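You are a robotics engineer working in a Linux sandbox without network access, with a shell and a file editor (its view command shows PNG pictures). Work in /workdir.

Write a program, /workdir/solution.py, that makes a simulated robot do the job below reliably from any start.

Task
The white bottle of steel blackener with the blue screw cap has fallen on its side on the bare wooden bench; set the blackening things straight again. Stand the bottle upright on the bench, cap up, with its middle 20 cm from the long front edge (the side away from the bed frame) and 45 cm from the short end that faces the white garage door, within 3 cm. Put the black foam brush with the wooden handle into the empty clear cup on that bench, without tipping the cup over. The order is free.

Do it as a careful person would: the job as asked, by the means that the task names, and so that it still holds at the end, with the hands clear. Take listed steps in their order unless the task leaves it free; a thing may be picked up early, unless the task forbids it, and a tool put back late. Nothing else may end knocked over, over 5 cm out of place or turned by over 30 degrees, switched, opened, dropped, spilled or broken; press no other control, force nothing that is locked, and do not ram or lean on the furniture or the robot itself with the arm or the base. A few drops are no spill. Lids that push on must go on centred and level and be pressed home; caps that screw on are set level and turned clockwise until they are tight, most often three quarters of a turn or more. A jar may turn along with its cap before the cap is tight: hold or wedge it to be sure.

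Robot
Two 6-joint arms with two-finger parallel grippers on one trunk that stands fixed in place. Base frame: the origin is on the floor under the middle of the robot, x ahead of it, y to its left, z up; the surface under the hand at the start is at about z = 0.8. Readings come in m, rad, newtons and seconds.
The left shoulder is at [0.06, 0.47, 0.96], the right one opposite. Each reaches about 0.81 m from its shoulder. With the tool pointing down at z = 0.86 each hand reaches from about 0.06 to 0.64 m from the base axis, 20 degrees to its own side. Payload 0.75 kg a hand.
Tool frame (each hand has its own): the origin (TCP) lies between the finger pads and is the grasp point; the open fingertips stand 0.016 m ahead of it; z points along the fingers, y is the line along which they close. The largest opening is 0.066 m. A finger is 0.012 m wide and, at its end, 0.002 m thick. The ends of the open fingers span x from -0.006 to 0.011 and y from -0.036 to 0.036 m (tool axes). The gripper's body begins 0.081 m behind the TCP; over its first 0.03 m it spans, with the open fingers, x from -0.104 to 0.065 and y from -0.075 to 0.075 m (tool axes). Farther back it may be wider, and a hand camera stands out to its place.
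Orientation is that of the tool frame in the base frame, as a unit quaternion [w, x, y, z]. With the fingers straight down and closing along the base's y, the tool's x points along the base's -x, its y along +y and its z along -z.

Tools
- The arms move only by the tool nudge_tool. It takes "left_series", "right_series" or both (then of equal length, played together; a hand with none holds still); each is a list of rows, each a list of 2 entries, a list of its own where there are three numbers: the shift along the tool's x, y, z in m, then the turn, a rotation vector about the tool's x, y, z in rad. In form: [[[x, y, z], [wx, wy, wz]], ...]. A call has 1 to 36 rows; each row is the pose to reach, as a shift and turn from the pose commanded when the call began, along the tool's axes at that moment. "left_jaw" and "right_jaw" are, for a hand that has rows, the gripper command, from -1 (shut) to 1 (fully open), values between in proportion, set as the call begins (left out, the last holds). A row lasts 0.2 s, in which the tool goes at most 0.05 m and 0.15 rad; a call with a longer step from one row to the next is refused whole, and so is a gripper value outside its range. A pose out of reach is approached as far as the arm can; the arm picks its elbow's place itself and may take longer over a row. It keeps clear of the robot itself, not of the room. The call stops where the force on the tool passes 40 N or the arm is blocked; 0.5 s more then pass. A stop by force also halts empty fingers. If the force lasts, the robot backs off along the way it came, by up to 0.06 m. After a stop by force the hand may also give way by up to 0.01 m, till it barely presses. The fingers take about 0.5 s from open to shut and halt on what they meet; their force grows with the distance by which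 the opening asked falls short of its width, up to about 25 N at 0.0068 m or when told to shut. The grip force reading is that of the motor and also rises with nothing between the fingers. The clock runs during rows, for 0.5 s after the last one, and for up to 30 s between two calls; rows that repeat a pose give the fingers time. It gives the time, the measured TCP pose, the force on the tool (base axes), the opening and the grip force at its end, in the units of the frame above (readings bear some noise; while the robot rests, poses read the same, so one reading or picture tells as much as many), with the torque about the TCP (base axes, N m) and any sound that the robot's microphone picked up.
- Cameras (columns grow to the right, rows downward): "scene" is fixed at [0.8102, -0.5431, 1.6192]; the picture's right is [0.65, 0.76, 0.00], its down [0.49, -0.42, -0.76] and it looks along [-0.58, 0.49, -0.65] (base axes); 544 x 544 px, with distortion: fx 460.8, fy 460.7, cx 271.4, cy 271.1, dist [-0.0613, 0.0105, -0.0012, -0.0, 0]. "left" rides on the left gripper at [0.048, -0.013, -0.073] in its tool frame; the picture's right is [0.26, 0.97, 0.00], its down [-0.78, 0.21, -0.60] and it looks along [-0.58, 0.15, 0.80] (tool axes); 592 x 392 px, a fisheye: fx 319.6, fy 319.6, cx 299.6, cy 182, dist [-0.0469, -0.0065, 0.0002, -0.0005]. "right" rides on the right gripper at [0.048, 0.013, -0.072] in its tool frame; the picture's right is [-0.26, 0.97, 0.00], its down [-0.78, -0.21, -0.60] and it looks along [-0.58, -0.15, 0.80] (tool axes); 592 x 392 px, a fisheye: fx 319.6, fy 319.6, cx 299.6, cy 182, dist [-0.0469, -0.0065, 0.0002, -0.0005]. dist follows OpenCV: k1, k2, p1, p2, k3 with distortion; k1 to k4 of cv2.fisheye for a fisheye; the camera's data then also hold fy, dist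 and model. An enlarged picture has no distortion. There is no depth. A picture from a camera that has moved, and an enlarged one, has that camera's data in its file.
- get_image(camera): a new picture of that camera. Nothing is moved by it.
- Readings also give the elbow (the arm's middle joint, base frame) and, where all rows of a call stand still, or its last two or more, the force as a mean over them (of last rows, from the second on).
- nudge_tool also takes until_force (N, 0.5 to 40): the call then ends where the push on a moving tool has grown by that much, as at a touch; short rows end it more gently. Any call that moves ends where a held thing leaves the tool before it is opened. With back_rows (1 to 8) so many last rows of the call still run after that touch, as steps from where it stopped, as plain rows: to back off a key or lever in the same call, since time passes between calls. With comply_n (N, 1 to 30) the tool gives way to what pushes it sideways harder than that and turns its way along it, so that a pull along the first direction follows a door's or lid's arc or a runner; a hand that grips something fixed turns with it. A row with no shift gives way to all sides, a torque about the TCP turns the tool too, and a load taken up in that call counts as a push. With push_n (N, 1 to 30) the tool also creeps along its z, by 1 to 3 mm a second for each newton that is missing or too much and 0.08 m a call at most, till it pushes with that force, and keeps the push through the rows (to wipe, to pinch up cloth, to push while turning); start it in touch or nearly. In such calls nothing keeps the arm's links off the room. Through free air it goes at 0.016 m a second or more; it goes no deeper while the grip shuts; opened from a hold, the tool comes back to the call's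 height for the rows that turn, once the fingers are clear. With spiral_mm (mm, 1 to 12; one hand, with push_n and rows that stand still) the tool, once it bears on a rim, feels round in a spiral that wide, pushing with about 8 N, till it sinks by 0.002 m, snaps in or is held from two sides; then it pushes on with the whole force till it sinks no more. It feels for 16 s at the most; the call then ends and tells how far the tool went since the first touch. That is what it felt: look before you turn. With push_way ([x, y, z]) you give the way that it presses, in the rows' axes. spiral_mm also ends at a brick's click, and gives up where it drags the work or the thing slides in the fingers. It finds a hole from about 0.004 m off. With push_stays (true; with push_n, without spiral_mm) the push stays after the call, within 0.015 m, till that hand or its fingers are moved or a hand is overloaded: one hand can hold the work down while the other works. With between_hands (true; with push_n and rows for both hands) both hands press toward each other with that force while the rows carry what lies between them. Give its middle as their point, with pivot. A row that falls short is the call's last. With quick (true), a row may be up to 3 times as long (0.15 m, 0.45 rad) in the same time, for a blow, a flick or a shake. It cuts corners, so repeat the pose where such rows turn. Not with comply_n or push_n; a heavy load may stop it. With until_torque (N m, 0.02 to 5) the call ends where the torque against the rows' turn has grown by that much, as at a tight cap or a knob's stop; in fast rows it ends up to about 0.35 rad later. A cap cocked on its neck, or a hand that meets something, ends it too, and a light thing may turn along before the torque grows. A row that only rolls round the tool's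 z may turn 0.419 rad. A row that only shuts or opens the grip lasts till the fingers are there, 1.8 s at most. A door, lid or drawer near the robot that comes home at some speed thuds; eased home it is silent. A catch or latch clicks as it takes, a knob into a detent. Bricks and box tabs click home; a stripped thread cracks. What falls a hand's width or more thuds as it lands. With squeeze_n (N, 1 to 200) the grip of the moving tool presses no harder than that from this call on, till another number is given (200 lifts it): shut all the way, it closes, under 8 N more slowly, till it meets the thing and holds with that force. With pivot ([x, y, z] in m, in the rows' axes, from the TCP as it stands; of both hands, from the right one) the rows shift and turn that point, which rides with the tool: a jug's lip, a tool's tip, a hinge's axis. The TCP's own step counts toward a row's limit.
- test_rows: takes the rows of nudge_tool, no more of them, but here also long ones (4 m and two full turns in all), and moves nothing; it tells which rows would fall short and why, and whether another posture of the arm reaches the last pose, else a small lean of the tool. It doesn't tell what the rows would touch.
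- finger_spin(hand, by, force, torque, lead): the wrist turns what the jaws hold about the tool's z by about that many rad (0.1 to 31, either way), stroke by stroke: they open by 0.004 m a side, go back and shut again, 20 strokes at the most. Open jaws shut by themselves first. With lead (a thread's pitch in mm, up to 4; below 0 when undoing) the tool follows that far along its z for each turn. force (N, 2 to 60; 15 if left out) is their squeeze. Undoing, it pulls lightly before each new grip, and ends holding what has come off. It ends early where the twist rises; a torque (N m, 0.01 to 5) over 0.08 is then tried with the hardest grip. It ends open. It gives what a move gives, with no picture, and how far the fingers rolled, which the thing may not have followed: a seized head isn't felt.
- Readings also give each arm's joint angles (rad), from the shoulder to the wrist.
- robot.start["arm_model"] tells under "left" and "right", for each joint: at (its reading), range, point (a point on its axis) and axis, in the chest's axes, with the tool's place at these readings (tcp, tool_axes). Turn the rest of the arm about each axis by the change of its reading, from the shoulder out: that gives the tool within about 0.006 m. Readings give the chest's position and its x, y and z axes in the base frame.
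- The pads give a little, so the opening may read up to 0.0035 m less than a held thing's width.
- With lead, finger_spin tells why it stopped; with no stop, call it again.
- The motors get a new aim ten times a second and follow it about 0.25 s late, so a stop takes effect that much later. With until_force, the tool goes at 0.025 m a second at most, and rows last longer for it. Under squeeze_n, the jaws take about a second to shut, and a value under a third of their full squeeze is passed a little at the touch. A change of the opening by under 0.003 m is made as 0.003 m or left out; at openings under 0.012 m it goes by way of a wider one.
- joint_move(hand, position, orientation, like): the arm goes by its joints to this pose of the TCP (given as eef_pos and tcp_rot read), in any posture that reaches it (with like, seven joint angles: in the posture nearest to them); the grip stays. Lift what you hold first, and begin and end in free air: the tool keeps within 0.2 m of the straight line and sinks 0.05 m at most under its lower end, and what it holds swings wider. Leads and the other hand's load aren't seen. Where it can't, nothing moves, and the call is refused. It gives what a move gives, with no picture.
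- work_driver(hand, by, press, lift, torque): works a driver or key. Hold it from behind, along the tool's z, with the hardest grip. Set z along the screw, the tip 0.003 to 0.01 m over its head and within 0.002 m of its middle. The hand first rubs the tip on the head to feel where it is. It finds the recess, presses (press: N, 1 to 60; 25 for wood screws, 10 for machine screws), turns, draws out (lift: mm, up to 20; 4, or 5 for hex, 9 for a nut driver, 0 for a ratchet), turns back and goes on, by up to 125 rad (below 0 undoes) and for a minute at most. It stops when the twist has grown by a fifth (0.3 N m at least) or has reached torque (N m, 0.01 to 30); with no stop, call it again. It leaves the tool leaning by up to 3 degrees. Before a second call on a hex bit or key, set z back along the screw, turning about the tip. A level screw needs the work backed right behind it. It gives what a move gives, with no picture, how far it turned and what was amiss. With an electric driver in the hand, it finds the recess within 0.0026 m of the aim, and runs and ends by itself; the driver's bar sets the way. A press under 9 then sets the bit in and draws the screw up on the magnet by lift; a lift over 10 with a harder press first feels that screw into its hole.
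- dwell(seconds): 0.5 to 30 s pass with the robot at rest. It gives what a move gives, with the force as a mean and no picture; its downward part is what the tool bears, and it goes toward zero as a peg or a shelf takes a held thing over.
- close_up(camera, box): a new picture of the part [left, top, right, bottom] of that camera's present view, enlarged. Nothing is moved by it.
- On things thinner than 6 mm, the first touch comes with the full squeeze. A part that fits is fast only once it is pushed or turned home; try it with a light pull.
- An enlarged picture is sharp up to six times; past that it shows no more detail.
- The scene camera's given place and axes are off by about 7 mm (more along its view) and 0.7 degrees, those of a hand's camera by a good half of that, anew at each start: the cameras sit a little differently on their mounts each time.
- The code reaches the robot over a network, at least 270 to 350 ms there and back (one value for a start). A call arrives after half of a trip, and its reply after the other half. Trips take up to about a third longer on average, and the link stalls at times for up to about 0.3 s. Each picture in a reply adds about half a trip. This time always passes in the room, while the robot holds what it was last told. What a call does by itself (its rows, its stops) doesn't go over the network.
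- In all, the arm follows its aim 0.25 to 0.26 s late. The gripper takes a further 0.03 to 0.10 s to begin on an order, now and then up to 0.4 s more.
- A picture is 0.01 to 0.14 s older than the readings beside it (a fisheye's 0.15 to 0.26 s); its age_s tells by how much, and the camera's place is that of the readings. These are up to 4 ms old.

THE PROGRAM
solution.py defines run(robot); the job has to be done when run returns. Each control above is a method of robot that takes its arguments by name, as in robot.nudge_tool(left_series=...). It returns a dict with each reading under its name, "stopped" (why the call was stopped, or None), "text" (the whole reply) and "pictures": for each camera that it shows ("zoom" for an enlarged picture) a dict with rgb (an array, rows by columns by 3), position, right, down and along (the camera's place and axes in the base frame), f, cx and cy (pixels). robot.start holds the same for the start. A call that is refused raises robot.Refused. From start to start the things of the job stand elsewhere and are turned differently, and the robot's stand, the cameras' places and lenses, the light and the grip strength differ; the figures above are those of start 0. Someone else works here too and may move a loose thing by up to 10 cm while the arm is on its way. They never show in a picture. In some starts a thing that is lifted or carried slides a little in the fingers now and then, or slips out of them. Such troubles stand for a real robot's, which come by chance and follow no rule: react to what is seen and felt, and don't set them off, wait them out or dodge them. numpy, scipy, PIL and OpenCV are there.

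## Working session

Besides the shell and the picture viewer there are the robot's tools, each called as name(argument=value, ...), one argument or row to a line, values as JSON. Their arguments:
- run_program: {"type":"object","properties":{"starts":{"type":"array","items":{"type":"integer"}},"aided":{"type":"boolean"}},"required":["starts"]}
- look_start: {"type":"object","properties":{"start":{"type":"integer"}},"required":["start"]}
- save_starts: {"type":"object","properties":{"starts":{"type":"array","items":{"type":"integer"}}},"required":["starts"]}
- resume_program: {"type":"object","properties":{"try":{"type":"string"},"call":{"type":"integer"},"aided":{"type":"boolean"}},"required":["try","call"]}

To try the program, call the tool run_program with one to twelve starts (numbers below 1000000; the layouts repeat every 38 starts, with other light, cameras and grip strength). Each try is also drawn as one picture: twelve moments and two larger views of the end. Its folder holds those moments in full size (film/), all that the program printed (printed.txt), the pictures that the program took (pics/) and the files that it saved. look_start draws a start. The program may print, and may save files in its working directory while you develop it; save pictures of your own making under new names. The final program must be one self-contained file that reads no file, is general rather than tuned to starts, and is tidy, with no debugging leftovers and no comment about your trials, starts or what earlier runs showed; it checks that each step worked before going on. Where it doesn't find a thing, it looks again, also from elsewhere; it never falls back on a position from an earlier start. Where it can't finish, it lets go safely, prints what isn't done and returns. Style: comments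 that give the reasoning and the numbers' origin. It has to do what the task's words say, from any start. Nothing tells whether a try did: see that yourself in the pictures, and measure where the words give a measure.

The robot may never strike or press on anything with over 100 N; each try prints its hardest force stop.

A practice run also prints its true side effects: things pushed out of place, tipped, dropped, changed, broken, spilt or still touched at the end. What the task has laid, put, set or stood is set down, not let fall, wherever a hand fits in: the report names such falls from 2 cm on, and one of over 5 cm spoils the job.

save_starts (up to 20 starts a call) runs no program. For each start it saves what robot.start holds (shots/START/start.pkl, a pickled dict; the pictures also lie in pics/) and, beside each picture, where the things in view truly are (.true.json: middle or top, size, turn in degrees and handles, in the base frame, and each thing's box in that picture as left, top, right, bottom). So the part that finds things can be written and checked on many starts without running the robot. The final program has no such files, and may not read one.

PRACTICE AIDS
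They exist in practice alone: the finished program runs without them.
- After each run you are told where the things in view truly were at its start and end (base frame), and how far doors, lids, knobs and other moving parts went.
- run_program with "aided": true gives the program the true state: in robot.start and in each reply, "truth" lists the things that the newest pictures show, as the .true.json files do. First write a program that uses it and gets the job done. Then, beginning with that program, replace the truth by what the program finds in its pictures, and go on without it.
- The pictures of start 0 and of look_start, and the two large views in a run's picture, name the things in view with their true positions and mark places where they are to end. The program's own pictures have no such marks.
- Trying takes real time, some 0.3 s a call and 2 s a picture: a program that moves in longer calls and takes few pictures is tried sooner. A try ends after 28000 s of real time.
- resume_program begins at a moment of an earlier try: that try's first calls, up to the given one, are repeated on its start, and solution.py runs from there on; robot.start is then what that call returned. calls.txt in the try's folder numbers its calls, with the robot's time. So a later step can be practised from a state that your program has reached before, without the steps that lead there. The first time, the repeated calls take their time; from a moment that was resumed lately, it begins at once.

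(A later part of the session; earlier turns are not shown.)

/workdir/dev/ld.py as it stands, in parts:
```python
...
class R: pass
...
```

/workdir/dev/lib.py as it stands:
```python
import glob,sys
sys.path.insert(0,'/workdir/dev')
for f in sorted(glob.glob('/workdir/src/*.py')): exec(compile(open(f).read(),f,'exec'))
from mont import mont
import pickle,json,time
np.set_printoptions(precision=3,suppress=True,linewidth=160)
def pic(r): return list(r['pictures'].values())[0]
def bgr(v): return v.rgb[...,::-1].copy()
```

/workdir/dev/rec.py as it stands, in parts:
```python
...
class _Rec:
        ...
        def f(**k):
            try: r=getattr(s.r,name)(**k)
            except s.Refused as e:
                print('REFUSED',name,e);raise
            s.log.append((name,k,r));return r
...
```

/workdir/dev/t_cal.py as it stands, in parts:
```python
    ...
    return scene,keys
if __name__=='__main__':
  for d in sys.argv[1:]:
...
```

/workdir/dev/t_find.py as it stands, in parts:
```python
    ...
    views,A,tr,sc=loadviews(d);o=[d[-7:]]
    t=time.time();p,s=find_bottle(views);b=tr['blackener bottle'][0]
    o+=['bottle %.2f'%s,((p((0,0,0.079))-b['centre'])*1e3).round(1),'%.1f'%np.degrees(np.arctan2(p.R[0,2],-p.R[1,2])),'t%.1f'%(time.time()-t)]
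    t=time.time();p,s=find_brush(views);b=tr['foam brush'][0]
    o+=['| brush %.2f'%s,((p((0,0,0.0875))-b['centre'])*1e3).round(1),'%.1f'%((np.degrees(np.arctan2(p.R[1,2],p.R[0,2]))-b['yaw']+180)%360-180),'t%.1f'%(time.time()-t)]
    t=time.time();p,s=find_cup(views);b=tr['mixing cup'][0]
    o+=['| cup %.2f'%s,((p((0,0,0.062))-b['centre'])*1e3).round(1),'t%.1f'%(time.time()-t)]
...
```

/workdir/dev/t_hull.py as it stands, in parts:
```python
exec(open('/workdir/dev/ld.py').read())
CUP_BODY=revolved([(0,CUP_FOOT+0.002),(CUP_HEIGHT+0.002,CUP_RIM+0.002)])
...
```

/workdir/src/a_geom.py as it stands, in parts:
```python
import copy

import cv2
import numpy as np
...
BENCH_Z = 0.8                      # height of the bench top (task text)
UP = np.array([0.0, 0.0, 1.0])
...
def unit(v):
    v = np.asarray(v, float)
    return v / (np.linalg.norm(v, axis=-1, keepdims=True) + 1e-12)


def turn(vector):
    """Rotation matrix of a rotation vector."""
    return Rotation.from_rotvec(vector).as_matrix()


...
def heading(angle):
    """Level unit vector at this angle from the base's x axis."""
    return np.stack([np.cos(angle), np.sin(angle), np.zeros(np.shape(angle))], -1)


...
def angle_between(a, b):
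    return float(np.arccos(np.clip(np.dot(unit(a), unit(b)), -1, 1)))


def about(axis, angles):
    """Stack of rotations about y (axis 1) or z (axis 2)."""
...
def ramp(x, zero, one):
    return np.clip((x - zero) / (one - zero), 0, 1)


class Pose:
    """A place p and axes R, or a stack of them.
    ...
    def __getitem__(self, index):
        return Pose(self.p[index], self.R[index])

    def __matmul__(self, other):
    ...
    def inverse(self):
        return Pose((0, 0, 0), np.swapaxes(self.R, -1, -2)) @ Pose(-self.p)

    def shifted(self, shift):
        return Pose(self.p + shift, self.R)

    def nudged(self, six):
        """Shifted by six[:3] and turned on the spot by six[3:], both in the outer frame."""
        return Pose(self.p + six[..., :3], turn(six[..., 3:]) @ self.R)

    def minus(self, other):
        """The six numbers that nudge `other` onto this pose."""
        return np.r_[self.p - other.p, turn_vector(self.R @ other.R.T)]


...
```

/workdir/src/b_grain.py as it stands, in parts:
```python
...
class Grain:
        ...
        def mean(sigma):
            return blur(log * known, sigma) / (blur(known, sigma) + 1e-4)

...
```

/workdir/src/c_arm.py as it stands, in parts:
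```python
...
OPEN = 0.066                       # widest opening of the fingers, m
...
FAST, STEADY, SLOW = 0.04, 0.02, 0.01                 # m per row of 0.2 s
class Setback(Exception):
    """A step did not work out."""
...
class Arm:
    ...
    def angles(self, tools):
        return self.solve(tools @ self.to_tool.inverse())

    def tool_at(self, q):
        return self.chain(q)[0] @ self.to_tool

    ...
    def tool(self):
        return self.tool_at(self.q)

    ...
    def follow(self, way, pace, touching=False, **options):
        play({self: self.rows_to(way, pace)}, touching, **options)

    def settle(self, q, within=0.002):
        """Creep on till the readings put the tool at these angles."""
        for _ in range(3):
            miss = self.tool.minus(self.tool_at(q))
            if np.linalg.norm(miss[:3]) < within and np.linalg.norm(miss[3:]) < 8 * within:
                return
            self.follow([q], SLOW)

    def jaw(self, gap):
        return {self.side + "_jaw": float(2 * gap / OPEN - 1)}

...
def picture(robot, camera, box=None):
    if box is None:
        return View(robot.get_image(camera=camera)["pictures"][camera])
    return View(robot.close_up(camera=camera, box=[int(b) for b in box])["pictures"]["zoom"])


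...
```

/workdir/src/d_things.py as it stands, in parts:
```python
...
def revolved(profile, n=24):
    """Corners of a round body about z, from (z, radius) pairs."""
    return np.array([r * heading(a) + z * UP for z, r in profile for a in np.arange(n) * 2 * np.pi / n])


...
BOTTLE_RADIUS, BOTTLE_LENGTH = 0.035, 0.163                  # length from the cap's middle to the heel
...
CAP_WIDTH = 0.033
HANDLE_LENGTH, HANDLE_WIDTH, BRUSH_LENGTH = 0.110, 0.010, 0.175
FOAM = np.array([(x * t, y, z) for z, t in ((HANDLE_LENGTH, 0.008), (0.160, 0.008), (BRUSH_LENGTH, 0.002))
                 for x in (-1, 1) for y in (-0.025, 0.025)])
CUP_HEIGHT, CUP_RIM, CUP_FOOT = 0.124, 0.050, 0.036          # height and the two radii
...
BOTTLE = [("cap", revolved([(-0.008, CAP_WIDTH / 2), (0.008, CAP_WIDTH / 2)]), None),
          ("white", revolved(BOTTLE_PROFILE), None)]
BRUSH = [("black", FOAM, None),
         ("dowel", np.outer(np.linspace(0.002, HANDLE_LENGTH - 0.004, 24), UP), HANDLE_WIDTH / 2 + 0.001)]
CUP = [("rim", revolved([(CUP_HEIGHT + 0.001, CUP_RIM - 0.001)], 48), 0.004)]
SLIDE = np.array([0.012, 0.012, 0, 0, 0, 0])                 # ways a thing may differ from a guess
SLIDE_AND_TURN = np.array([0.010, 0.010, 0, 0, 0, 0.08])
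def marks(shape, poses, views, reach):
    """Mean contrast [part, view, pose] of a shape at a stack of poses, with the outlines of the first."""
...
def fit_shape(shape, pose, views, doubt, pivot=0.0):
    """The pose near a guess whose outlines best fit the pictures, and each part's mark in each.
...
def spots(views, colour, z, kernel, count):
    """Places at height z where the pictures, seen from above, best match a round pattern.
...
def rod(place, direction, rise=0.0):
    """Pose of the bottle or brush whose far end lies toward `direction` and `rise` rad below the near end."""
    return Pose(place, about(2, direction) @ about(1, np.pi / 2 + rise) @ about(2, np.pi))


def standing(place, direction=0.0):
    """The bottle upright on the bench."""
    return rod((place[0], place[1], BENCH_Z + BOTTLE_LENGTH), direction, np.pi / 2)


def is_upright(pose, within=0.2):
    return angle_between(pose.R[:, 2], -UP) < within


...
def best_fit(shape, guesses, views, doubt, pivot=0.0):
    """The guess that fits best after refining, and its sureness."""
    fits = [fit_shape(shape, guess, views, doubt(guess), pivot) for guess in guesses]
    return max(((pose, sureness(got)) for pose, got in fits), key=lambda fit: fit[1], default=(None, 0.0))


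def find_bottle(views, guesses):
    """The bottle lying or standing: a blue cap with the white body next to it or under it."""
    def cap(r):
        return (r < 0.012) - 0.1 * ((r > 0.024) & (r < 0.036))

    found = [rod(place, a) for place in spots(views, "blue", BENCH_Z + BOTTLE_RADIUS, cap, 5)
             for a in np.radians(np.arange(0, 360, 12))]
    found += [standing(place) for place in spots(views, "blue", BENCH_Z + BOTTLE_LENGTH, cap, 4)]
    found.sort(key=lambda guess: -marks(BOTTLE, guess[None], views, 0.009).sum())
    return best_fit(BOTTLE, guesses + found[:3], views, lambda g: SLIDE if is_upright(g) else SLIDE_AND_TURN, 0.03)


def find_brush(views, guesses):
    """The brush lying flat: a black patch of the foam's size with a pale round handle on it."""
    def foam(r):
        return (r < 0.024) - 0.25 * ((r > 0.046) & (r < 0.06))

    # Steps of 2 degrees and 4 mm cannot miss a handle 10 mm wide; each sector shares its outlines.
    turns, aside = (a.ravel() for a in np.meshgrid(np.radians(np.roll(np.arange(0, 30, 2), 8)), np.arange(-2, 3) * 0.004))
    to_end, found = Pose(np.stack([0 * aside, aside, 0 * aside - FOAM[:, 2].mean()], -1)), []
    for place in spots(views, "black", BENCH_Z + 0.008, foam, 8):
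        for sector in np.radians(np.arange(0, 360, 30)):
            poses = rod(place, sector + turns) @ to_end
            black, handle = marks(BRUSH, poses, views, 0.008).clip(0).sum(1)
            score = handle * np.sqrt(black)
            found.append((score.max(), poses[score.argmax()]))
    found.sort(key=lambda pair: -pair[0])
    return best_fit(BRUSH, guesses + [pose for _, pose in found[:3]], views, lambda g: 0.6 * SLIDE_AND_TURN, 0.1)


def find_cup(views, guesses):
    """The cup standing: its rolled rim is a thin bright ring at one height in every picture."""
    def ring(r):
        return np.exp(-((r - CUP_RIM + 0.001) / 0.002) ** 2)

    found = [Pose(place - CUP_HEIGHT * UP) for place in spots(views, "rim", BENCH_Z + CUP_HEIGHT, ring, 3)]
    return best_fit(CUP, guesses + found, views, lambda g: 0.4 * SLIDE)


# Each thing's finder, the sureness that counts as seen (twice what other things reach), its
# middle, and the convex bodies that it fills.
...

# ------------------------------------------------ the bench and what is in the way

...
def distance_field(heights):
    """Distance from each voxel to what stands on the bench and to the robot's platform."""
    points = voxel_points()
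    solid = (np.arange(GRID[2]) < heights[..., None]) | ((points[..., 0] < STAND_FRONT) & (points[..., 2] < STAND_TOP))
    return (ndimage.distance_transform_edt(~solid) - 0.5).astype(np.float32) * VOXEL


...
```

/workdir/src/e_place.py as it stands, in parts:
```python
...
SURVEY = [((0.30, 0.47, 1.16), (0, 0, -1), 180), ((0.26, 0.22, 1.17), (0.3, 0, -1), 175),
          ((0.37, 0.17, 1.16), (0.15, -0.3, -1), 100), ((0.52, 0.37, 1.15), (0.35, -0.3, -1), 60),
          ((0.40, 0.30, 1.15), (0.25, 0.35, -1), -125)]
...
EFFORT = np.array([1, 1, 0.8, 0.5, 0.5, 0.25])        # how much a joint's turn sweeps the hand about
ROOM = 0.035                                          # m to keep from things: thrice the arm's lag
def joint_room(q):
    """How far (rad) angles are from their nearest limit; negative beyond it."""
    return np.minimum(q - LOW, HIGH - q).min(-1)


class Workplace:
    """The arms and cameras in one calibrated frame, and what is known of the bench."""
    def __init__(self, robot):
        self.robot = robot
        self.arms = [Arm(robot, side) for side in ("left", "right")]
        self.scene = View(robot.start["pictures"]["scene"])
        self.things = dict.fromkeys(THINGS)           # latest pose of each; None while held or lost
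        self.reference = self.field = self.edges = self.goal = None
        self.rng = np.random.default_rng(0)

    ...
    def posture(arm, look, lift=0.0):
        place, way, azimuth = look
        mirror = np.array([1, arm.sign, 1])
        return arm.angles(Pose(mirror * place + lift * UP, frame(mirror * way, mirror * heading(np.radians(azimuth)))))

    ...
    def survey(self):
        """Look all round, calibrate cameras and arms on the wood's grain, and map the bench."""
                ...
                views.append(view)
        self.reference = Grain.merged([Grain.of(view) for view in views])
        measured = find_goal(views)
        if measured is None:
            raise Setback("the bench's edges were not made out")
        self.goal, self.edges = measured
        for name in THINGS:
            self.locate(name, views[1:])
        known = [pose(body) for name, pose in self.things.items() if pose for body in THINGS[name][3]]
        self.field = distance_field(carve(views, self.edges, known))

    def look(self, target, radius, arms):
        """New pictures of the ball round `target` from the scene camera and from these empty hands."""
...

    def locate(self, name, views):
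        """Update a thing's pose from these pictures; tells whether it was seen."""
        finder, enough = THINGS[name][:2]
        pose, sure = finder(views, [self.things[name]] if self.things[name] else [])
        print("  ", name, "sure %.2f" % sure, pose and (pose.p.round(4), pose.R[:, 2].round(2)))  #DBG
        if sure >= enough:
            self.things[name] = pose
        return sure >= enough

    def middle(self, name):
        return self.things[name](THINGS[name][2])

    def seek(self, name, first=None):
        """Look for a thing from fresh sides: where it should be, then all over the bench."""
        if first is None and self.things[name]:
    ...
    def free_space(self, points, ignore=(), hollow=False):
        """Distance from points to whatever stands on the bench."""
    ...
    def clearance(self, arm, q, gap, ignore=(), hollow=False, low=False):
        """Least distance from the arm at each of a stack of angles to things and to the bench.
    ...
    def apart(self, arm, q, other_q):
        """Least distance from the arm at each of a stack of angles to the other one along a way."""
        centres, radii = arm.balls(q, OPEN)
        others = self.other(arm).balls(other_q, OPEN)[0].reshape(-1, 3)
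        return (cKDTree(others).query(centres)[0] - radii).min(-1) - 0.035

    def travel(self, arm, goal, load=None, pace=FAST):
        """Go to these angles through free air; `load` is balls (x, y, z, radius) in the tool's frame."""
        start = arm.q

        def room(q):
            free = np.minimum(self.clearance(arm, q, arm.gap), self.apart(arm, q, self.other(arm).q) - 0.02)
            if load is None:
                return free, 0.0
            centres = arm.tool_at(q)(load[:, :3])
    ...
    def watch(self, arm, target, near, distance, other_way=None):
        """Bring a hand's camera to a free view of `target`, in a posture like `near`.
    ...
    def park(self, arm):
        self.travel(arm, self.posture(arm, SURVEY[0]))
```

```bash
cd /workdir && python - <<'E'
s=open('src/e_place.py').read()
s=s.replace('''        self.reference = self.field''','''        self.sightings = dict.fromkeys(THINGS, [])    # the pictures that each pose rests on
        self.reference = self.field''')
i=s.index('    def locate(');j=s.index('    def middle(')
s=s[:i]+'''    def locate(self, name, views):
        """Update a thing's pose from these pictures; tells whether it was seen."""
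        kind, last = THINGS[name], self.things[name]
        pose, sure = best_fit(kind.shape, kind.guesses(views) + ([last] if last else []), views, kind.doubt, kind.middle)
        print("  ", name, "sure %.2f" % sure, pose and (pose.p.round(4), pose.R[:, 2].round(2)))  #DBG
        if sure < kind.enough:
            return False
        if last and np.abs((pose(kind.bodies[0]) - last(kind.bodies[0])).mean(0)).max() < 0.008:
            views = self.sightings[name][-6:] + views     # it has not been moved, so those still count
            pose = fit_shape(kind.shape, pose, views, kind.doubt(pose) / 2, kind.middle)[0]
        self.things[name], self.sightings[name] = pose, views
        return True

'''+s[j:]
s=s.replace("return self.things[name](THINGS[name][2])","return self.things[name](THINGS[name].middle * UP)")
s=s.replace("for body in THINGS[name][3]]","for body in THINGS[name].bodies]")
s=s.replace('''    def travel(self''','''    def hazard(self, arm, ways, gap, **how):
        """Cost of each of a stack of ways, from how near it comes to things and to the joints' limits."""
        limits = joint_room(ways).min(-1)
        steps = np.diff(ways, axis=-2)
        able = (limits > 0) & (np.abs(steps).max((-1, -2)) < 0.5)      # a larger step is a joint's wrap
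        free = np.zeros(able.shape)
        free[able] = self.clearance(arm, ways[able], gap, **how).min(-1)
        cost = 3 * ramp(free, ROOM, 0) ** 2 + 1.5 * ramp(limits, 0.3, 0) ** 2
        return np.where(free > 0, cost + 0.15 * np.linalg.norm(steps * EFFORT, axis=-1).sum(-1), np.inf)

    def travel(self''')
open('src/e_place.py','w').write(s)

s=open('src/d_things.py').read()
s=s.replace("def find_bottle(views, guesses):","def guess_bottle(views):")
s=s.replace("    return best_fit(BOTTLE, guesses + found[:3], views, lambda g: SLIDE if is_upright(g) else SLIDE_AND_TURN, 0.03)","    return found[:3]")
s=s.replace("def find_brush(views, guesses):","def guess_brush(views):")
s=s.replace("    return best_fit(BRUSH, guesses + [pose for _, pose in found[:3]], views, lambda g: 0.6 * SLIDE_AND_TURN, 0.1)","    return [pose for _, pose in found[:3]]")
s=s.replace("def find_cup(views, guesses):","def guess_cup(views):")
s=s.replace('''    found = [Pose(place - CUP_HEIGHT * UP) for place in spots(views, "rim", BENCH_Z + CUP_HEIGHT, ring, 3)]
    return best_fit(CUP, guesses + found, views, lambda g: 0.4 * SLIDE)
''','''    return [Pose(place - CUP_HEIGHT * UP) for place in spots(views, "rim", BENCH_Z + CUP_HEIGHT, ring, 3)]
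''')
i=s.index("# Each thing's finder");j=s.index('# ------------------------------------------------ the bench and')
s=s[:i]+'''# For each thing: its shape, first guesses and their doubt, the sureness that counts as seen, how far
# along its z its middle is, and the convex bodies that it fills.
Kind = namedtuple("Kind", "shape guesses doubt enough middle bodies")
THINGS = {
    "bottle": Kind(BOTTLE, guess_bottle, lambda pose: SLIDE if is_upright(pose) else SLIDE_AND_TURN, 0.35, 0.05,
                   [body for _, body, _ in BOTTLE]),
    "brush": Kind(BRUSH, guess_brush, lambda pose: 0.6 * SLIDE_AND_TURN, 0.25, 0.085,
                  [FOAM, revolved([(0, HANDLE_WIDTH / 2), (HANDLE_LENGTH, HANDLE_WIDTH / 2)], 8)]),
    "cup": Kind(CUP, guess_cup, lambda pose: 0.4 * SLIDE, 0.22, 0.10,
                [revolved([(0, CUP_FOOT + 0.002), (CUP_HEIGHT + 0.002, CUP_RIM + 0.002)])])}


'''+s[j:]
open('src/d_things.py','w').write(s)
s=open('src/a_geom.py').read()
s=s.replace("import copy\n","import copy\nfrom collections import namedtuple\n")
open('src/a_geom.py','w').write(s)
E
cat > src/f_job.py <<'E'


# ------------------------------------------------------------------ the job
#
# Both things lie flat and have to end upright. Each is taken by its upper end with the fingers
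# leaning toward the other end, so that a quarter turn leaves the hand leaning the other way.

# `grip` is the tool's pose in the thing's frame, `inward` the angles from before the grasp to it,
# `outward` those from the grasp on, and `onward` those at the thing's new place.
Plan = namedtuple("Plan", "arm grip gap inward outward onward target")
STANDOFF = 0.07                    # m before a grasp and after letting go; the fingers are clear by then
HOVER = 0.012                      # m under the carried bottle: more than the arm's error, and no fall
BRUSH_HOLD = 0.03                  # m from the handle's end: room to slide, yet the fingers stay over the rim
BRUSH_LEAN = 0.21                  # rad; at 0.34 the handle would touch the rim
BRUSH_GAP = 0.04                   # fingers this far apart pass the handle with 15 mm to each side


def grips(tilts, along, depth):
    """Tool poses in a thing's frame, with the hand's camera on either side, and the tilt of each.

    The fingers close across the axis, `along` it from the origin, with the axis `depth` ahead of the TCP.
    """
    tilt, flip = (a.ravel() for a in np.meshgrid(np.radians(tilts), (0, np.pi)))
    pad = Pose((-0.003, 0, -depth))                   # the pads' middle is 3 mm off the TCP (task text)
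    return Pose(along * UP, about(1, tilt - np.pi / 2) @ about(2, flip)) @ pad, tilt


def backed(tools, n=5):
    """Ways that end at these tool poses and begin STANDOFF behind them."""
    return tools[..., None, :] @ Pose(-np.linspace(STANDOFF, 0, n)[:, None] * UP)


def straight(start, end, n=8):
    return start.nudged(np.linspace(0, 1, n)[:, None] * end.minus(start))


def likeness(arm, q, last):
    """A small bonus for grasps like the last plan's, so that near ties don't swap the hand about."""
    if last is None or last.arm is not arm:
        return 0.0
    return 0.6 * ramp(np.abs(q - last.inward[-1]).max(-1), 0.5, 0.1)


def raising(bottle, goal, turns, late):
    """Ways of the bottle from where it is to upright over the goal, for each turn about the vertical.

    Held by its cap it is too heavy to keep level, so its heel slides on the bench at first.
    From 30 degrees on the heel is lifted, since a hand a little too low would then bend the grip.
    """
    share = np.linspace(0, 1, 24)
    ahead = bottle.R[:, 0] + bottle.R[:, 2]
    first = np.arcsin(np.clip(-bottle.R[2, 2], 0, 1))
    rise = first + (np.pi / 2 - first) * share
    place = bottle.p + (goal - bottle.p) * ramp(share, 0.08, 1)[:, None]
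    place[:, 2] = (BENCH_Z + BOTTLE_RADIUS * np.cos(rise) + BOTTLE_LENGTH * np.sin(rise)
                   + HOVER * ramp(rise, 0.5, 0.95) * ramp(share, 0, 0.08))
    return rod(place, np.arctan2(ahead[1], ahead[0]) + turns[:, None] * share ** late, rise)


def plan_bottle(place, last):
    bottle, best = place.things["bottle"], (np.inf, None)
    if is_upright(bottle):                            # any side will do, and no turn is needed
        starts, turns = [standing(bottle.p, a) for a in np.radians(np.arange(0, 360, 15))], np.zeros(1)
        options, tilt = grips([30, 45, 60, 75], -0.001, 0.001)
    else:
        starts, turns = [bottle], np.radians(np.arange(-180, 181, 15))
        options, tilt = grips([15, 30, 45, 55], -0.001, 0.001)
    for start, late, arm in itertools.product(starts, (1, 2.5)[:len(turns)], place.arms):
        poses = raising(start, place.goal, turns, late)
        body = place.free_space(poses(np.outer((0.06, 0.10, 0.14), UP)), ["bottle"]).min((1, 2)) - BOTTLE_RADIUS
        inward = arm.angles(backed(start @ options))
        tools = poses @ options[:, None, None]
        outward, onward = arm.angles(tools), arm.angles(backed(tools[:, :, -1].shifted(-HOVER * UP)))
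        cost = ((place.hazard(arm, inward, OPEN, ignore=["bottle"]) - likeness(arm, inward[:, -1], last)
                 + 2 * (tilt - np.pi / 4) ** 2)[:, None]
                + place.hazard(arm, outward, CAP_WIDTH, ignore=["bottle"]) / 2
                + place.hazard(arm, onward, OPEN, ignore=["bottle"]) / 2
                + 0.3 * np.abs(turns) + 3 * ramp(body, 0.015, -0.015) ** 2)
        g, t = np.unravel_index(cost.argmin(), cost.shape)
        if cost[g, t] < best[0]:
            best = (cost[g, t], Plan(arm, options[g], OPEN, inward[g], outward[g, t], onward[g, t], place.goal + 0.08 * UP))
            dbg = (arm.side, np.degrees(tilt[g]).round(), g >= len(tilt) // 2, np.degrees(turns[t]).round(), late)  #DBG
    if best[1] is None:
        raise Setback("no grasp of the bottle's cap is in reach")
    print("   plan bottle %.2f" % best[0], *dbg)  #DBG
    return best[1]


def insertions(place, arm, grip):
    """Ways that lower the gripped brush into the cup, from all sides and leaning both ways; and their costs."""
    direction, lean = (a.ravel() for a in np.meshgrid(np.radians(np.arange(0, 360, 10)), (-BRUSH_LEAN, BRUSH_LEAN)))
    # The foam's tip goes from 25 mm over the rim to 3 mm over the cup's floor, which is 3 mm thick.
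    tips = place.things["cup"].p + np.linspace(CUP_HEIGHT + 0.025, 0.006, 9)[:, None] * UP
    tools = rod(tips, direction[:, None], np.pi / 2 - lean[:, None]) @ Pose(-BRUSH_LENGTH * UP) @ grip
    ways = arm.angles(tools)
    both = np.concatenate([ways, arm.angles(backed(tools[:, -1]))[:, ::-1]], 1)
    return ways, place.hazard(arm, both, BRUSH_GAP, ignore=["brush"], hollow=True)


def plan_brush(place, last):
    best = (np.inf, None)
    # The handle's axis is 8 mm over the bench; at this depth the fingertips just touch the bench.
    options, tilt = grips([0, 15, 30, 45, 55], BRUSH_HOLD, 0.008)
    for arm in place.arms:
        tools = place.things["brush"] @ options
        inward = arm.angles(backed(tools))
        outward = arm.angles(tools[:, None].shifted(np.linspace(0, 0.06, 4)[:, None] * UP))
        taking = np.maximum(*(place.hazard(arm, way, BRUSH_GAP, ignore=["brush"], low=True) for way in (inward, outward)))
        for g in np.flatnonzero(np.isfinite(taking)):
            ways, cost = insertions(place, arm, options[g])
            cost += (taking[g] - likeness(arm, inward[g, -1], last) + (tilt[g] - 0.5) ** 2
                     + 0.3 * np.linalg.norm((ways[:, 0] - outward[g, -1]) * EFFORT, axis=1))
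            if cost.min() < best[0]:
                best = (cost.min(), Plan(arm, options[g], BRUSH_GAP, inward[g], outward[g], ways[cost.argmin()],
                                         place.things["cup"].p + 0.14 * UP))
                dbg = (arm.side, np.degrees(tilt[g]).round(), g >= len(tilt) // 2, divmod(int(cost.argmin()), 36), taking[g].round(2))  #DBG
    if best[1] is None:
        raise Setback("no grasp of the brush reaches the cup")
    print("   plan brush %.2f" % best[0], *dbg)  #DBG
    return best[1]


def approach(place, name, planner):
    """Bring a hand before the thing, planning anew after each look, since it may be moved meanwhile."""
    plan = posted = None
    for _ in range(8):
        plan = planner(place, plan)
        arm, other = plan.arm, place.other(plan.arm)
        way = np.vstack([plan.inward, plan.outward[::3], plan.onward[::-2]])
        miss = arm.tool.minus(arm.tool_at(plan.inward[0]))
        if posted is not other or place.apart(other, other.q, way) < ROOM:
            # The other hand is to watch the new place; this one first takes a close look from above.
            place.watch(other, plan.target, place.posture(other, SURVEY[1]), 0.33, way)
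            place.watch(arm, place.middle(name), plan.inward[0], 0.22)
            posted, arms = other, [arm]
        elif np.linalg.norm(miss[:3]) < 0.015 and np.linalg.norm(miss[3:]) < 0.15:
            return plan
        else:
            place.travel(arm, plan.inward[0])
            arms = [arm]
        views = place.look(place.middle(name), 0.15, arms)
        if not place.locate(name, views):
            # The hand may hide the rest, but its own camera has to show the end to be gripped.
            end = THINGS[name].shape[name == "brush":][:1]
            if fit_shape(end, place.things[name], views, SLIDE / 6)[1].max() < 0.35:
                place.seek(name)
                posted = None
    raise Setback("the %s did not stay put" % name)


def holds(arm, width):
    """Whether the opening fits a thing of this width; it may read 3.5 mm less (task text)."""
    return width - 0.005 < arm.gap < width + 0.004


def take(place, name, plan, width):
    arm = plan.arm
    arm.follow(plan.inward[:-1], STEADY, **arm.jaw(plan.gap))
    arm.settle(plan.inward[-2])
    arm.follow(plan.inward[-1:], SLOW, touching=name == "brush")
    if name == "bottle":
        arm.settle(plan.inward[-1], 0.0015)
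    print("   at grasp", (arm.tool.minus(arm.tool_at(plan.inward[-1])) * 1e3).round(1))  #DBG
    picture(place.robot, arm.side)  #DBG
    arm.grip(0)
    print("   gap", arm.gap)  #DBG
    if not holds(arm, width):
        raise Setback("the fingers missed the %s" % name)
    place.things[name] = None


def grip_seen(place, arm, grip, part, pivot, target, radius):
    """The grip as the other cameras show it, since a thing may turn or slide in the fingers; and their pictures."""
    views = place.look(target, radius, [place.other(arm)])
    at = arm.tool @ grip.inverse() @ Pose(pivot * UP)
    guesses = [at.nudged(np.r_[0, 0, 0, a * arm.tool.R[:, 1]]) @ Pose((slid - pivot) * UP)
               for a in np.arange(-0.6, 0.61, 0.06) for slid in (0, 0.012)]
    guesses.sort(key=lambda guess: -marks([part], guess[None], views, 0.008).sum())
    pose, sure = best_fit([part], guesses[:2] + [arm.tool @ grip.inverse()], views,
                          lambda guess: np.r_[[0.004] * 3, [0.05] * 3], pivot)
    print("   in hand sure %.2f" % sure, (pose.minus(arm.tool @ grip.inverse()) * 1e3).round(0), pose.p.round(4), pose.R[:, 2].round(3))  #DBG
    return (pose.inverse() @ arm.tool if sure > 0.3 else None), views


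def let_go(place, arm, gap):
    """Open and draw back along the fingers."""
    arm.grip(gap)
    ways = arm.angles(backed(arm.tool)[::-1])
    if joint_room(ways).min() < -0.2:                 # no room behind, so straight up
        ways = arm.angles(straight(arm.tool, arm.tool.shifted(STANDOFF * UP)))
    arm.follow(ways, STEADY)
    if gap < OPEN:
        arm.grip(OPEN)


def bottle_done(place):
    """Upright, and within half of the task's 3 cm; the rest is for the error of measuring."""
    bottle = place.things["bottle"]
    return is_upright(bottle) and np.linalg.norm((bottle.p - place.goal)[:2]) < 0.015


def carry_bottle(place, plan):
    arm, grip = plan.arm, plan.grip
    arm.follow(plan.outward, SLOW * 1.2)
    for _ in range(4):
        if not holds(arm, CAP_WIDTH):
            raise Setback("the bottle slipped out")
        seen = grip_seen(place, arm, grip, BOTTLE[1], 0.0, plan.target, 0.14)[0]
        grip = seen or grip
        now = arm.tool @ grip.inverse()
        lean = angle_between(now.R[:, 2], -UP)
        upright = Pose(standing(place.goal).p + HOVER * UP, turn(lean * unit(np.cross(now.R[:, 2], -UP))) @ now.R)
        if lean < 0.04 and np.linalg.norm(now.p - upright.p) < 0.008:
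            break
        # Any turn about the vertical will do, so take the one that suits the arm.
        spins = np.radians(np.arange(-40, 41, 10))
        ways = np.array([arm.angles(straight(now, upright.nudged(np.r_[0, 0, 0, spin * UP])) @ grip) for spin in spins])
        cost = place.hazard(arm, ways, CAP_WIDTH) + np.abs(spins)
        if not np.isfinite(cost.min()):
            break
        arm.follow(ways[cost.argmin()], SLOW)
        arm.settle(ways[cost.argmin(), -1], 0.003)
    now = arm.tool @ grip.inverse()
    if not is_upright(now, 0.25):                     # it would topple from about 0.42 rad
        raise Setback("the bottle could not be brought upright")
    # Aiming 3 mm too low leaves it standing for sure, pressed by a few newtons.
    down = arm.tool.shifted((BENCH_Z + BOTTLE_LENGTH - 0.003 - now.p[2]) * UP)
    arm.follow(arm.angles(straight(arm.tool, down)), SLOW / 2, touching=True)
    print("   down", (arm.tool.minus(down) * 1e3).round(1))  #DBG
    let_go(place, arm, OPEN)
    place.things["bottle"] = standing(now.p)


def carry_brush(place, plan):
    arm, grip = plan.arm, plan.grip
    arm.follow(plan.outward, STEADY)
    way = plan.onward
    for _ in range(6):
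        if not holds(arm, HANDLE_WIDTH):
            raise Setback("the brush slipped out")
        if np.linalg.norm((way[0] - arm.q) * EFFORT) > 0.1:
            balls = [(0, 0, 0.07, 0.008), (0, 0, 0.10, 0.008)] + [(0, y, z, 0.014) for y in (-0.014, 0.014) for z in (0.125, 0.162)]
            load = np.array(balls)
            load[:, :3] = grip.inverse()(load[:, :3])
            place.travel(arm, way[0], load, STEADY * 1.5)
        arm.settle(way[0], 0.003)
        seen, views = grip_seen(place, arm, grip, BRUSH[0], BRUSH_HOLD, place.things["cup"].p + 0.15 * UP, 0.17)
        grip = seen or grip
        if not place.locate("cup", views):
            place.seek("cup")
        ways, cost = insertions(place, arm, grip)
        cost += 2 * np.linalg.norm((ways[:, 0] - arm.q) * EFFORT, axis=1)
        if not np.isfinite(cost.min()):
            raise Setback("the cup is out of reach with this grip")
        way = ways[cost.argmin()]
        miss = arm.tool.minus(arm.tool_at(way[0]))
        print("   over cup", (miss * 1e3).round(1))  #DBG
        if np.linalg.norm(miss[:3]) < 0.012 and np.linalg.norm(miss[3:]) < 0.1 and holds(arm, HANDLE_WIDTH):
            break
    else:
        raise Setback("the brush did not come over the cup")
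    arm.follow(way[:2], SLOW)
    arm.settle(way[1], 0.003)
    arm.follow(way[2:], SLOW * 1.5)
    print("   in cup", (arm.tool.minus(arm.tool_at(way[-1])) * 1e3).round(1))  #DBG
    picture(place.robot, "scene")  #DBG
    brush = arm.tool @ grip.inverse()
    let_go(place, arm, BRUSH_GAP)
    place.things["brush"] = brush


def run(robot):
    place = Workplace(robot)
    place.survey()
    print("goal", place.goal)
    plan = approach(place, "bottle", plan_bottle)
    take(place, "bottle", plan, CAP_WIDTH)
    carry_bottle(place, plan)
    place.locate("bottle", place.look(place.middle("bottle"), 0.2, place.arms))
    print("bottle done", bottle_done(place), place.things["bottle"].p - place.goal)
    plan = approach(place, "brush", plan_brush)
    take(place, "brush", plan, HANDLE_WIDTH)
    carry_brush(place, plan)
    place.watch(plan.arm, place.middle("cup"), plan.arm.q, 0.25)
    place.locate("cup", place.look(place.middle("cup"), 0.13, place.arms))
    for arm in place.arms:
        place.park(arm)
E
python - <<'E'
s=open('/workdir/src/a_geom.py').read()
s=s.replace("import copy\n","import copy\nimport itertools\n")
s=s.replace('''        return Pose(self.p[index], self.R[index])
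''','''        index = index if isinstance(index, tuple) else (index,)
        return Pose(self.p[index + np.s_[:,]], self.R[index + np.s_[:, :]])
''')
open('/workdir/src/a_geom.py','w').write(s)
s=open('/workdir/src/f_job.py').read()
s=s.replace("tools[..., None, :] @","tools[..., None] @")
open('/workdir/src/f_job.py','w').write(s)
E
cat > dev/t_plan.py <<'E'
exec(open('/workdir/dev/ld.py').read())
import glob
def fake(n):
    s=pickle.load(open(f'/workdir/shots/{n}/start.pkl','rb'));r=R();r.start=s
    T=json.load(open(glob.glob(f'/workdir/shots/{n}/pics/*scene.true.json')[0]));T=T if isinstance(T,list) else T.get('things',T)
    d={t['name']:t for t in T};B=np.array(d['blackener bottle']['centre'])
    P=Workplace(r);h=pickle.load(open('/workdir/runs/010_start8/hull.pkl','rb'))
    sh=np.round((B[:2]-(0.473,0.167))/0.01).astype(int);P.field=distance_field(np.roll(h['H'],sh,(0,1)))
    P.goal=np.r_[B[:2]+(-0.016,0.13),0.8];P.edges=Pose(P.goal+(-0.2,0.45,0))
    P.things['bottle']=rod(B+(0,0.079,0),-np.pi/2)
    b=d['foam brush'];a=np.radians(b['yaw']);P.things['brush']=rod(np.array(b['centre'])-0.0875*heading(a),a)
    P.things['cup']=Pose(np.r_[d['mixing cup']['centre'][:2],0.8])
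    return P
if __name__=='__main__':
  for n in range(38):
    P=fake(n);t=time.time();print(n,end='')
    import io,contextlib;f=io.StringIO()
    with contextlib.redirect_stdout(f):
      for pl in(plan_bottle,plan_brush):
        try:pl(P,None)
        except Setback as e:print(e)
        P.things['bottle']=standing(P.goal)
    print(f.getvalue().replace('\n',' '),'t%.1f'%(time.time()-t))
E
python dev/t_plan.py
```

```text
0   plan bottle 4.99 left 30.0 True -90.0 2.5    plan brush 1.34 right 15.0 True (1, 17) 0.28  t0.0
1   plan bottle 5.05 left 30.0 False -75.0 2.5    plan brush 2.09 left 30.0 True (0, 16) 0.99  t0.0
2   plan bottle 5.04 left 55.0 True -90.0 2.5    plan brush 1.43 right 15.0 True (1, 29) 0.35  t0.0
3   plan bottle 5.04 left 55.0 True -90.0 2.5    plan brush 3.24 right 0.0 True (1, 13) 1.82  t0.0
4   plan bottle 6.26 left 30.0 False -60.0 1    plan brush 2.91 right 15.0 True (1, 27) 1.85  t0.0
5   plan bottle 5.13 left 45.0 True -75.0 2.5    plan brush 1.08 right 15.0 True (1, 17) 0.03  t0.0
6   plan bottle 5.04 left 55.0 True -90.0 2.5    plan brush 1.36 right 15.0 True (1, 14) 0.33  t0.0
7   plan bottle 5.04 left 55.0 True -90.0 2.5 no grasp of the brush reaches the cup  t0.0
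8   plan bottle 4.99 left 30.0 True -90.0 2.5    plan brush 1.12 right 30.0 False (0, 14) 0.17  t0.0
9   plan bottle 5.07 left 45.0 False -90.0 2.5    plan brush 1.09 right 15.0 True (1, 17) 0.04  t0.0
10   plan bottle 4.98 left 45.0 False -90.0 2.5    plan brush 1.57 right 0.0 True (1, 16) 0.03  t0.0
11   plan bottle 4.98 left 45.0 False -90.0 2.5    plan brush 2.55 right 0.0 True (1, 14) 1.13  t0.0
12   plan bottle 5.10 left 45.0 False -90.0 2.5    plan brush 1.13 right 15.0 True (1, 28) 0.03  t0.0
13   plan bottle 5.04 left 55.0 True -90.0 2.5 no grasp of the brush reaches the cup  t0.0
14   plan bottle 5.05 left 30.0 False -75.0 2.5    plan brush 1.66 right 0.0 True (1, 15) 0.24  t0.0
15   plan bottle 5.13 left 45.0 True -75.0 2.5    plan brush 1.14 right 15.0 True (1, 18) 0.03  t0.0
16   plan bottle 5.04 left 55.0 True -90.0 2.5 no grasp of the brush reaches the cup  t0.0
17   plan bottle 5.10 left 45.0 False -90.0 2.5 no grasp of the brush reaches the cup  t0.0
18   plan bottle 5.13 left 45.0 True -75.0 2.5 no grasp of the brush reaches the cup  t0.0
19   plan bottle 5.05 left 30.0 False -75.0 2.5    plan brush 1.05 right 30.0 True (0, 25) 0.04  t0.0
20   plan bottle 6.24 left 30.0 False -60.0 1    plan brush 2.03 right 15.0 True (1, 28) 0.95  t0.0
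21   plan bottle 5.04 left 55.0 True -90.0 2.5    plan brush 1.12 right 15.0 True (1, 28) 0.03  t0.0
22   plan bottle 5.04 left 55.0 True -90.0 2.5    plan brush 1.78 left 30.0 True (0, 15) 0.15  t0.0
23   plan bottle 5.05 left 30.0 False -75.0 2.5    plan brush 2.08 right 15.0 False (0, 26) 0.22  t0.0
24   plan bottle 5.04 left 55.0 True -90.0 2.5    plan brush 1.10 right 30.0 True (0, 26) 0.07  t0.0
25   plan bottle 5.04 left 55.0 True -90.0 2.5    plan brush 1.83 right 30.0 False (0, 26) 0.81  t0.0
26   plan bottle 4.98 left 30.0 False -90.0 2.5    plan brush 1.74 right 15.0 False (1, 25) 0.03  t0.1
27   plan bottle 4.98 left 45.0 False -90.0 2.5    plan brush 4.64 right 0.0 False (0, 27) 2.22  t0.0
28   plan bottle 5.04 left 55.0 True -90.0 2.5    plan brush 2.20 right 0.0 True (1, 14) 0.78  t0.0
29   plan bottle 5.13 left 45.0 True -75.0 2.5 no grasp of the brush reaches the cup  t0.0
30   plan bottle 5.04 left 55.0 True -90.0 2.5    plan brush 1.11 right 15.0 True (1, 18) 0.04  t0.0
31   plan bottle 4.98 left 45.0 False -90.0 2.5    plan brush 1.60 right 15.0 True (1, 24) 0.48  t0.0
32   plan bottle 5.10 left 45.0 False -90.0 2.5    plan brush 2.25 right 0.0 True (1, 25) 0.03  t0.0
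33   plan bottle 4.99 left 30.0 True -90.0 2.5    plan brush 1.60 right 0.0 True (1, 14) 0.17  t0.0
34   plan bottle 5.04 left 55.0 True -90.0 2.5    plan brush 3.85 right 0.0 True (1, 15) 2.42  t0.0
35   plan bottle 4.98 left 30.0 False -90.0 2.5    plan brush 2.12 right 0.0 True (1, 26) 0.59  t0.0
36   plan bottle 5.05 left 30.0 False -75.0 2.5    plan brush 1.19 left 30.0 True (0, 15) 0.03  t0.0
37   plan bottle 5.13 left 45.0 True -75.0 2.5    plan brush 1.06 right 30.0 True (0, 25) 0.03  t0.0
```

```bash
cd /workdir && cat > dev/t_plan2.py <<'E'
exec(open('/workdir/dev/t_plan.py').read().split("if __name__")[0])
P=fake(2);pl=plan_bottle(P,None);a=pl.arm
for w,g in((pl.inward,OPEN),(pl.outward,0.033),(pl.onward,OPEN)):
    print(joint_room(w).round(2),P.clearance(a,w,g,ignore=['bottle']).round(3))
print(pl.outward[::4].round(2))
poses=raising(P.things['bottle'],P.goal,np.array([0,-1.]),2.5);print(P.free_space(poses(np.outer((0.06, 0.10, 0.14), UP)), ["bottle"]).min(2).round(3)-0.035)
for n in(7,13,16,17,18,29):
    P=fake(n);P.things['bottle']=standing(P.goal);print('layout',n,P.things['brush'].p,P.things['brush'].R[:,2],P.things['cup'].p)
    options, tilt = grips([0, 15, 30, 45, 55], BRUSH_HOLD, 0.008)
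    for arm in P.arms:
        w=arm.angles(backed(P.things['brush']@options))
        print(' ',arm.side,'lim',joint_room(w).min(1).round(2),'clr',(P.clearance(arm,w,BRUSH_GAP,ignore=['brush'],low=True).min(1)*1e3).round(),'ins',np.array([insertions(P,arm,options[g])[1].min() for g in range(10)]).round(1))
E
python dev/t_plan2.py
```

```text
   plan bottle 5.04 left 55.0 True -90.0 2.5
[0.44 0.42 0.4  0.37 0.35] [0.041 0.035 0.028 0.021 0.007]
[0.35 0.39 0.43 0.46 0.49 0.51 0.52 0.53 0.54 0.54 0.55 0.54 0.55 0.55 0.56 0.57 0.6  0.63 0.67 0.71 0.77 0.71 0.55 0.38] [0.003 0.012 0.021 0.032 0.042 0.052 0.062 0.069 0.075 0.081 0.085 0.091 0.096 0.101 0.106 0.11  0.113 0.116 0.119 0.121 0.123 0.125 0.126 0.128]
[0.51 0.47 0.42 0.38 0.35] [0.186 0.17  0.153 0.137 0.12 ]
[[-0.13  0.9   1.38 -1.15  1.1   2.14]
 [-0.2   0.76  1.32 -0.79  1.08  1.79]
 [-0.27  0.71  1.17 -0.44  1.23  1.55]
 [-0.36  0.7   1.01 -0.14  1.43  1.54]
 [-0.46  0.65  1.02  0.13  1.45  1.73]
 [-0.52  0.48  1.32  0.37  1.14  2.03]]
[[ 0.002  0.003  0.003  0.003  0.003  0.003  0.003  0.003  0.004  0.005  0.006  0.006  0.007  0.008  0.007  0.001 -0.005 -0.01  -0.011 -0.008 -0.002  0.005
   0.013  0.023]
 [ 0.002  0.003  0.003  0.003  0.002  0.001  0.001 -0.001 -0.001 -0.001 -0.001 -0.001  0.     0.002  0.001 -0.002 -0.007 -0.009 -0.007 -0.002  0.005  0.011
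   0.017  0.023]]
layout 7 [ 0.424 -0.124  0.808] [-0.139 -0.99   0.   ] [ 0.535 -0.135  0.8  ]
  left lim [-0.35 -0.35 -0.35 -0.35 -0.2  -0.35 -0.35 -0.35 -0.35 -0.21] clr [ 57.  39.  18. -17. -34.  60.  42.  19. -13. -31.] ins [inf inf inf inf inf inf inf 2.1 inf inf]
  right lim [ 0.43  0.29 -0.07 -0.35 -0.38  0.44  0.3   0.01 -0.35 -0.37] clr [-11. -19. -14.  -6. -28.  -8. -18. -16.  -5.  -0.] ins [2.1 1.1 0.7 0.6 0.7 1.  0.7 0.7 0.6 0.7]
layout 13 [0.4   0.064 0.808] [-0.485 -0.875  0.   ] [ 0.506 -0.219  0.8  ]
  left lim [0.24 0.29 0.3  0.26 0.21 0.23 0.29 0.3  0.27 0.22] clr [ 24.  10.  12.  -4. -29.  27.  10.  11.  17. -13.] ins [inf inf inf inf inf inf inf inf inf inf]
  right lim [-0.35 -0.35 -0.35 -0.35 -0.42 -0.35 -0.35 -0.35 -0.35 -0.42] clr [ 25.  39.  27.  -3. -21.  27.  39.  37.  17.   6.] ins [1.7 1.1 0.7 0.6 0.7 0.9 0.7 0.7 0.6 0.7]
layout 16 [0.423 0.089 0.808] [-0.616 -0.788  0.   ] [ 0.506 -0.253  0.8  ]
  left lim [0.27 0.29 0.26 0.19 0.13 0.27 0.29 0.26 0.2  0.14] clr [ 10.   5.  11. -19. -36.  13.   4.   9.  17. -14.] ins [inf inf inf inf inf inf inf inf inf inf]
  right lim [-0.35 -0.35 -0.35 -0.35 -0.41 -0.35 -0.35 -0.35 -0.35 -0.42] clr [ 29.  40.  26.  -3. -20.  29.  41.  36.  18.   7.] ins [1.7 1.1 0.7 0.6 0.7 0.9 0.7 0.7 0.6 0.7]
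layout 17 [ 0.542 -0.309  0.808] [-0.99   0.139  0.   ] [ 0.535 -0.185  0.8  ]
  left lim [-0.35 -0.35 -0.35 -0.35 -0.36 -0.35 -0.35 -0.35 -0.35 -0.35] clr [  6.   4.   3.  -1. -15.  42.  42.  26.   7.   1.] ins [inf inf inf inf inf inf inf inf inf inf]
  right lim [ 0.42  0.26 -0.35 -0.35 -0.38  0.27  0.19 -0.35 -0.35 -0.37] clr [ -8. -16. -24. -37. -37.  -7.  -5. -11. -23. -23.] ins [2.  1.1 0.7 0.6 0.7 1.  0.7 0.7 0.6 0.7]
layout 18 [ 0.629 -0.109  0.808] [-0.999  0.035  0.   ] [ 0.556 -0.226  0.8  ]
  left lim [-0.35 -0.35 -0.35 -0.35 -0.36 -0.35 -0.35 -0.35 -0.35 -0.35] clr [-37. -29.  -9.  -2. -17.  -6.   4.  -1.   0.   3.] ins [inf inf inf inf inf inf inf inf inf inf]
  right lim [-0.35 -0.35 -0.35 -0.35 -0.36 -0.35 -0.35 -0.35 -0.35 -0.36] clr [-37. -44. -54. -50. -61. -36. -43. -52. -59. -58.] ins [1.9 1.1 0.7 0.6 0.7 0.9 0.7 0.7 0.6 0.7]
layout 29 [0.407 0.036 0.808] [-0.087 -0.996  0.   ] [ 0.585 -0.135  0.8  ]
  left lim [0.08 0.24 0.32 0.32 0.29 0.05 0.23 0.31 0.33 0.3 ] clr [ 51.  48.  31.  -4. -29.  51.  49.  42.  17.  -1.] ins [inf inf inf inf inf inf inf inf inf inf]
  right lim [-0.17 -0.35 -0.35 -0.35 -0.37 -0.03 -0.35 -0.35 -0.35 -0.36] clr [ 51.  61.  28.  -3. -22.  51.  61.  38.  17.   5.] ins [2.4 1.2 0.7 0.7 0.7 1.  0.8 0.7 0.7 0.7]
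```

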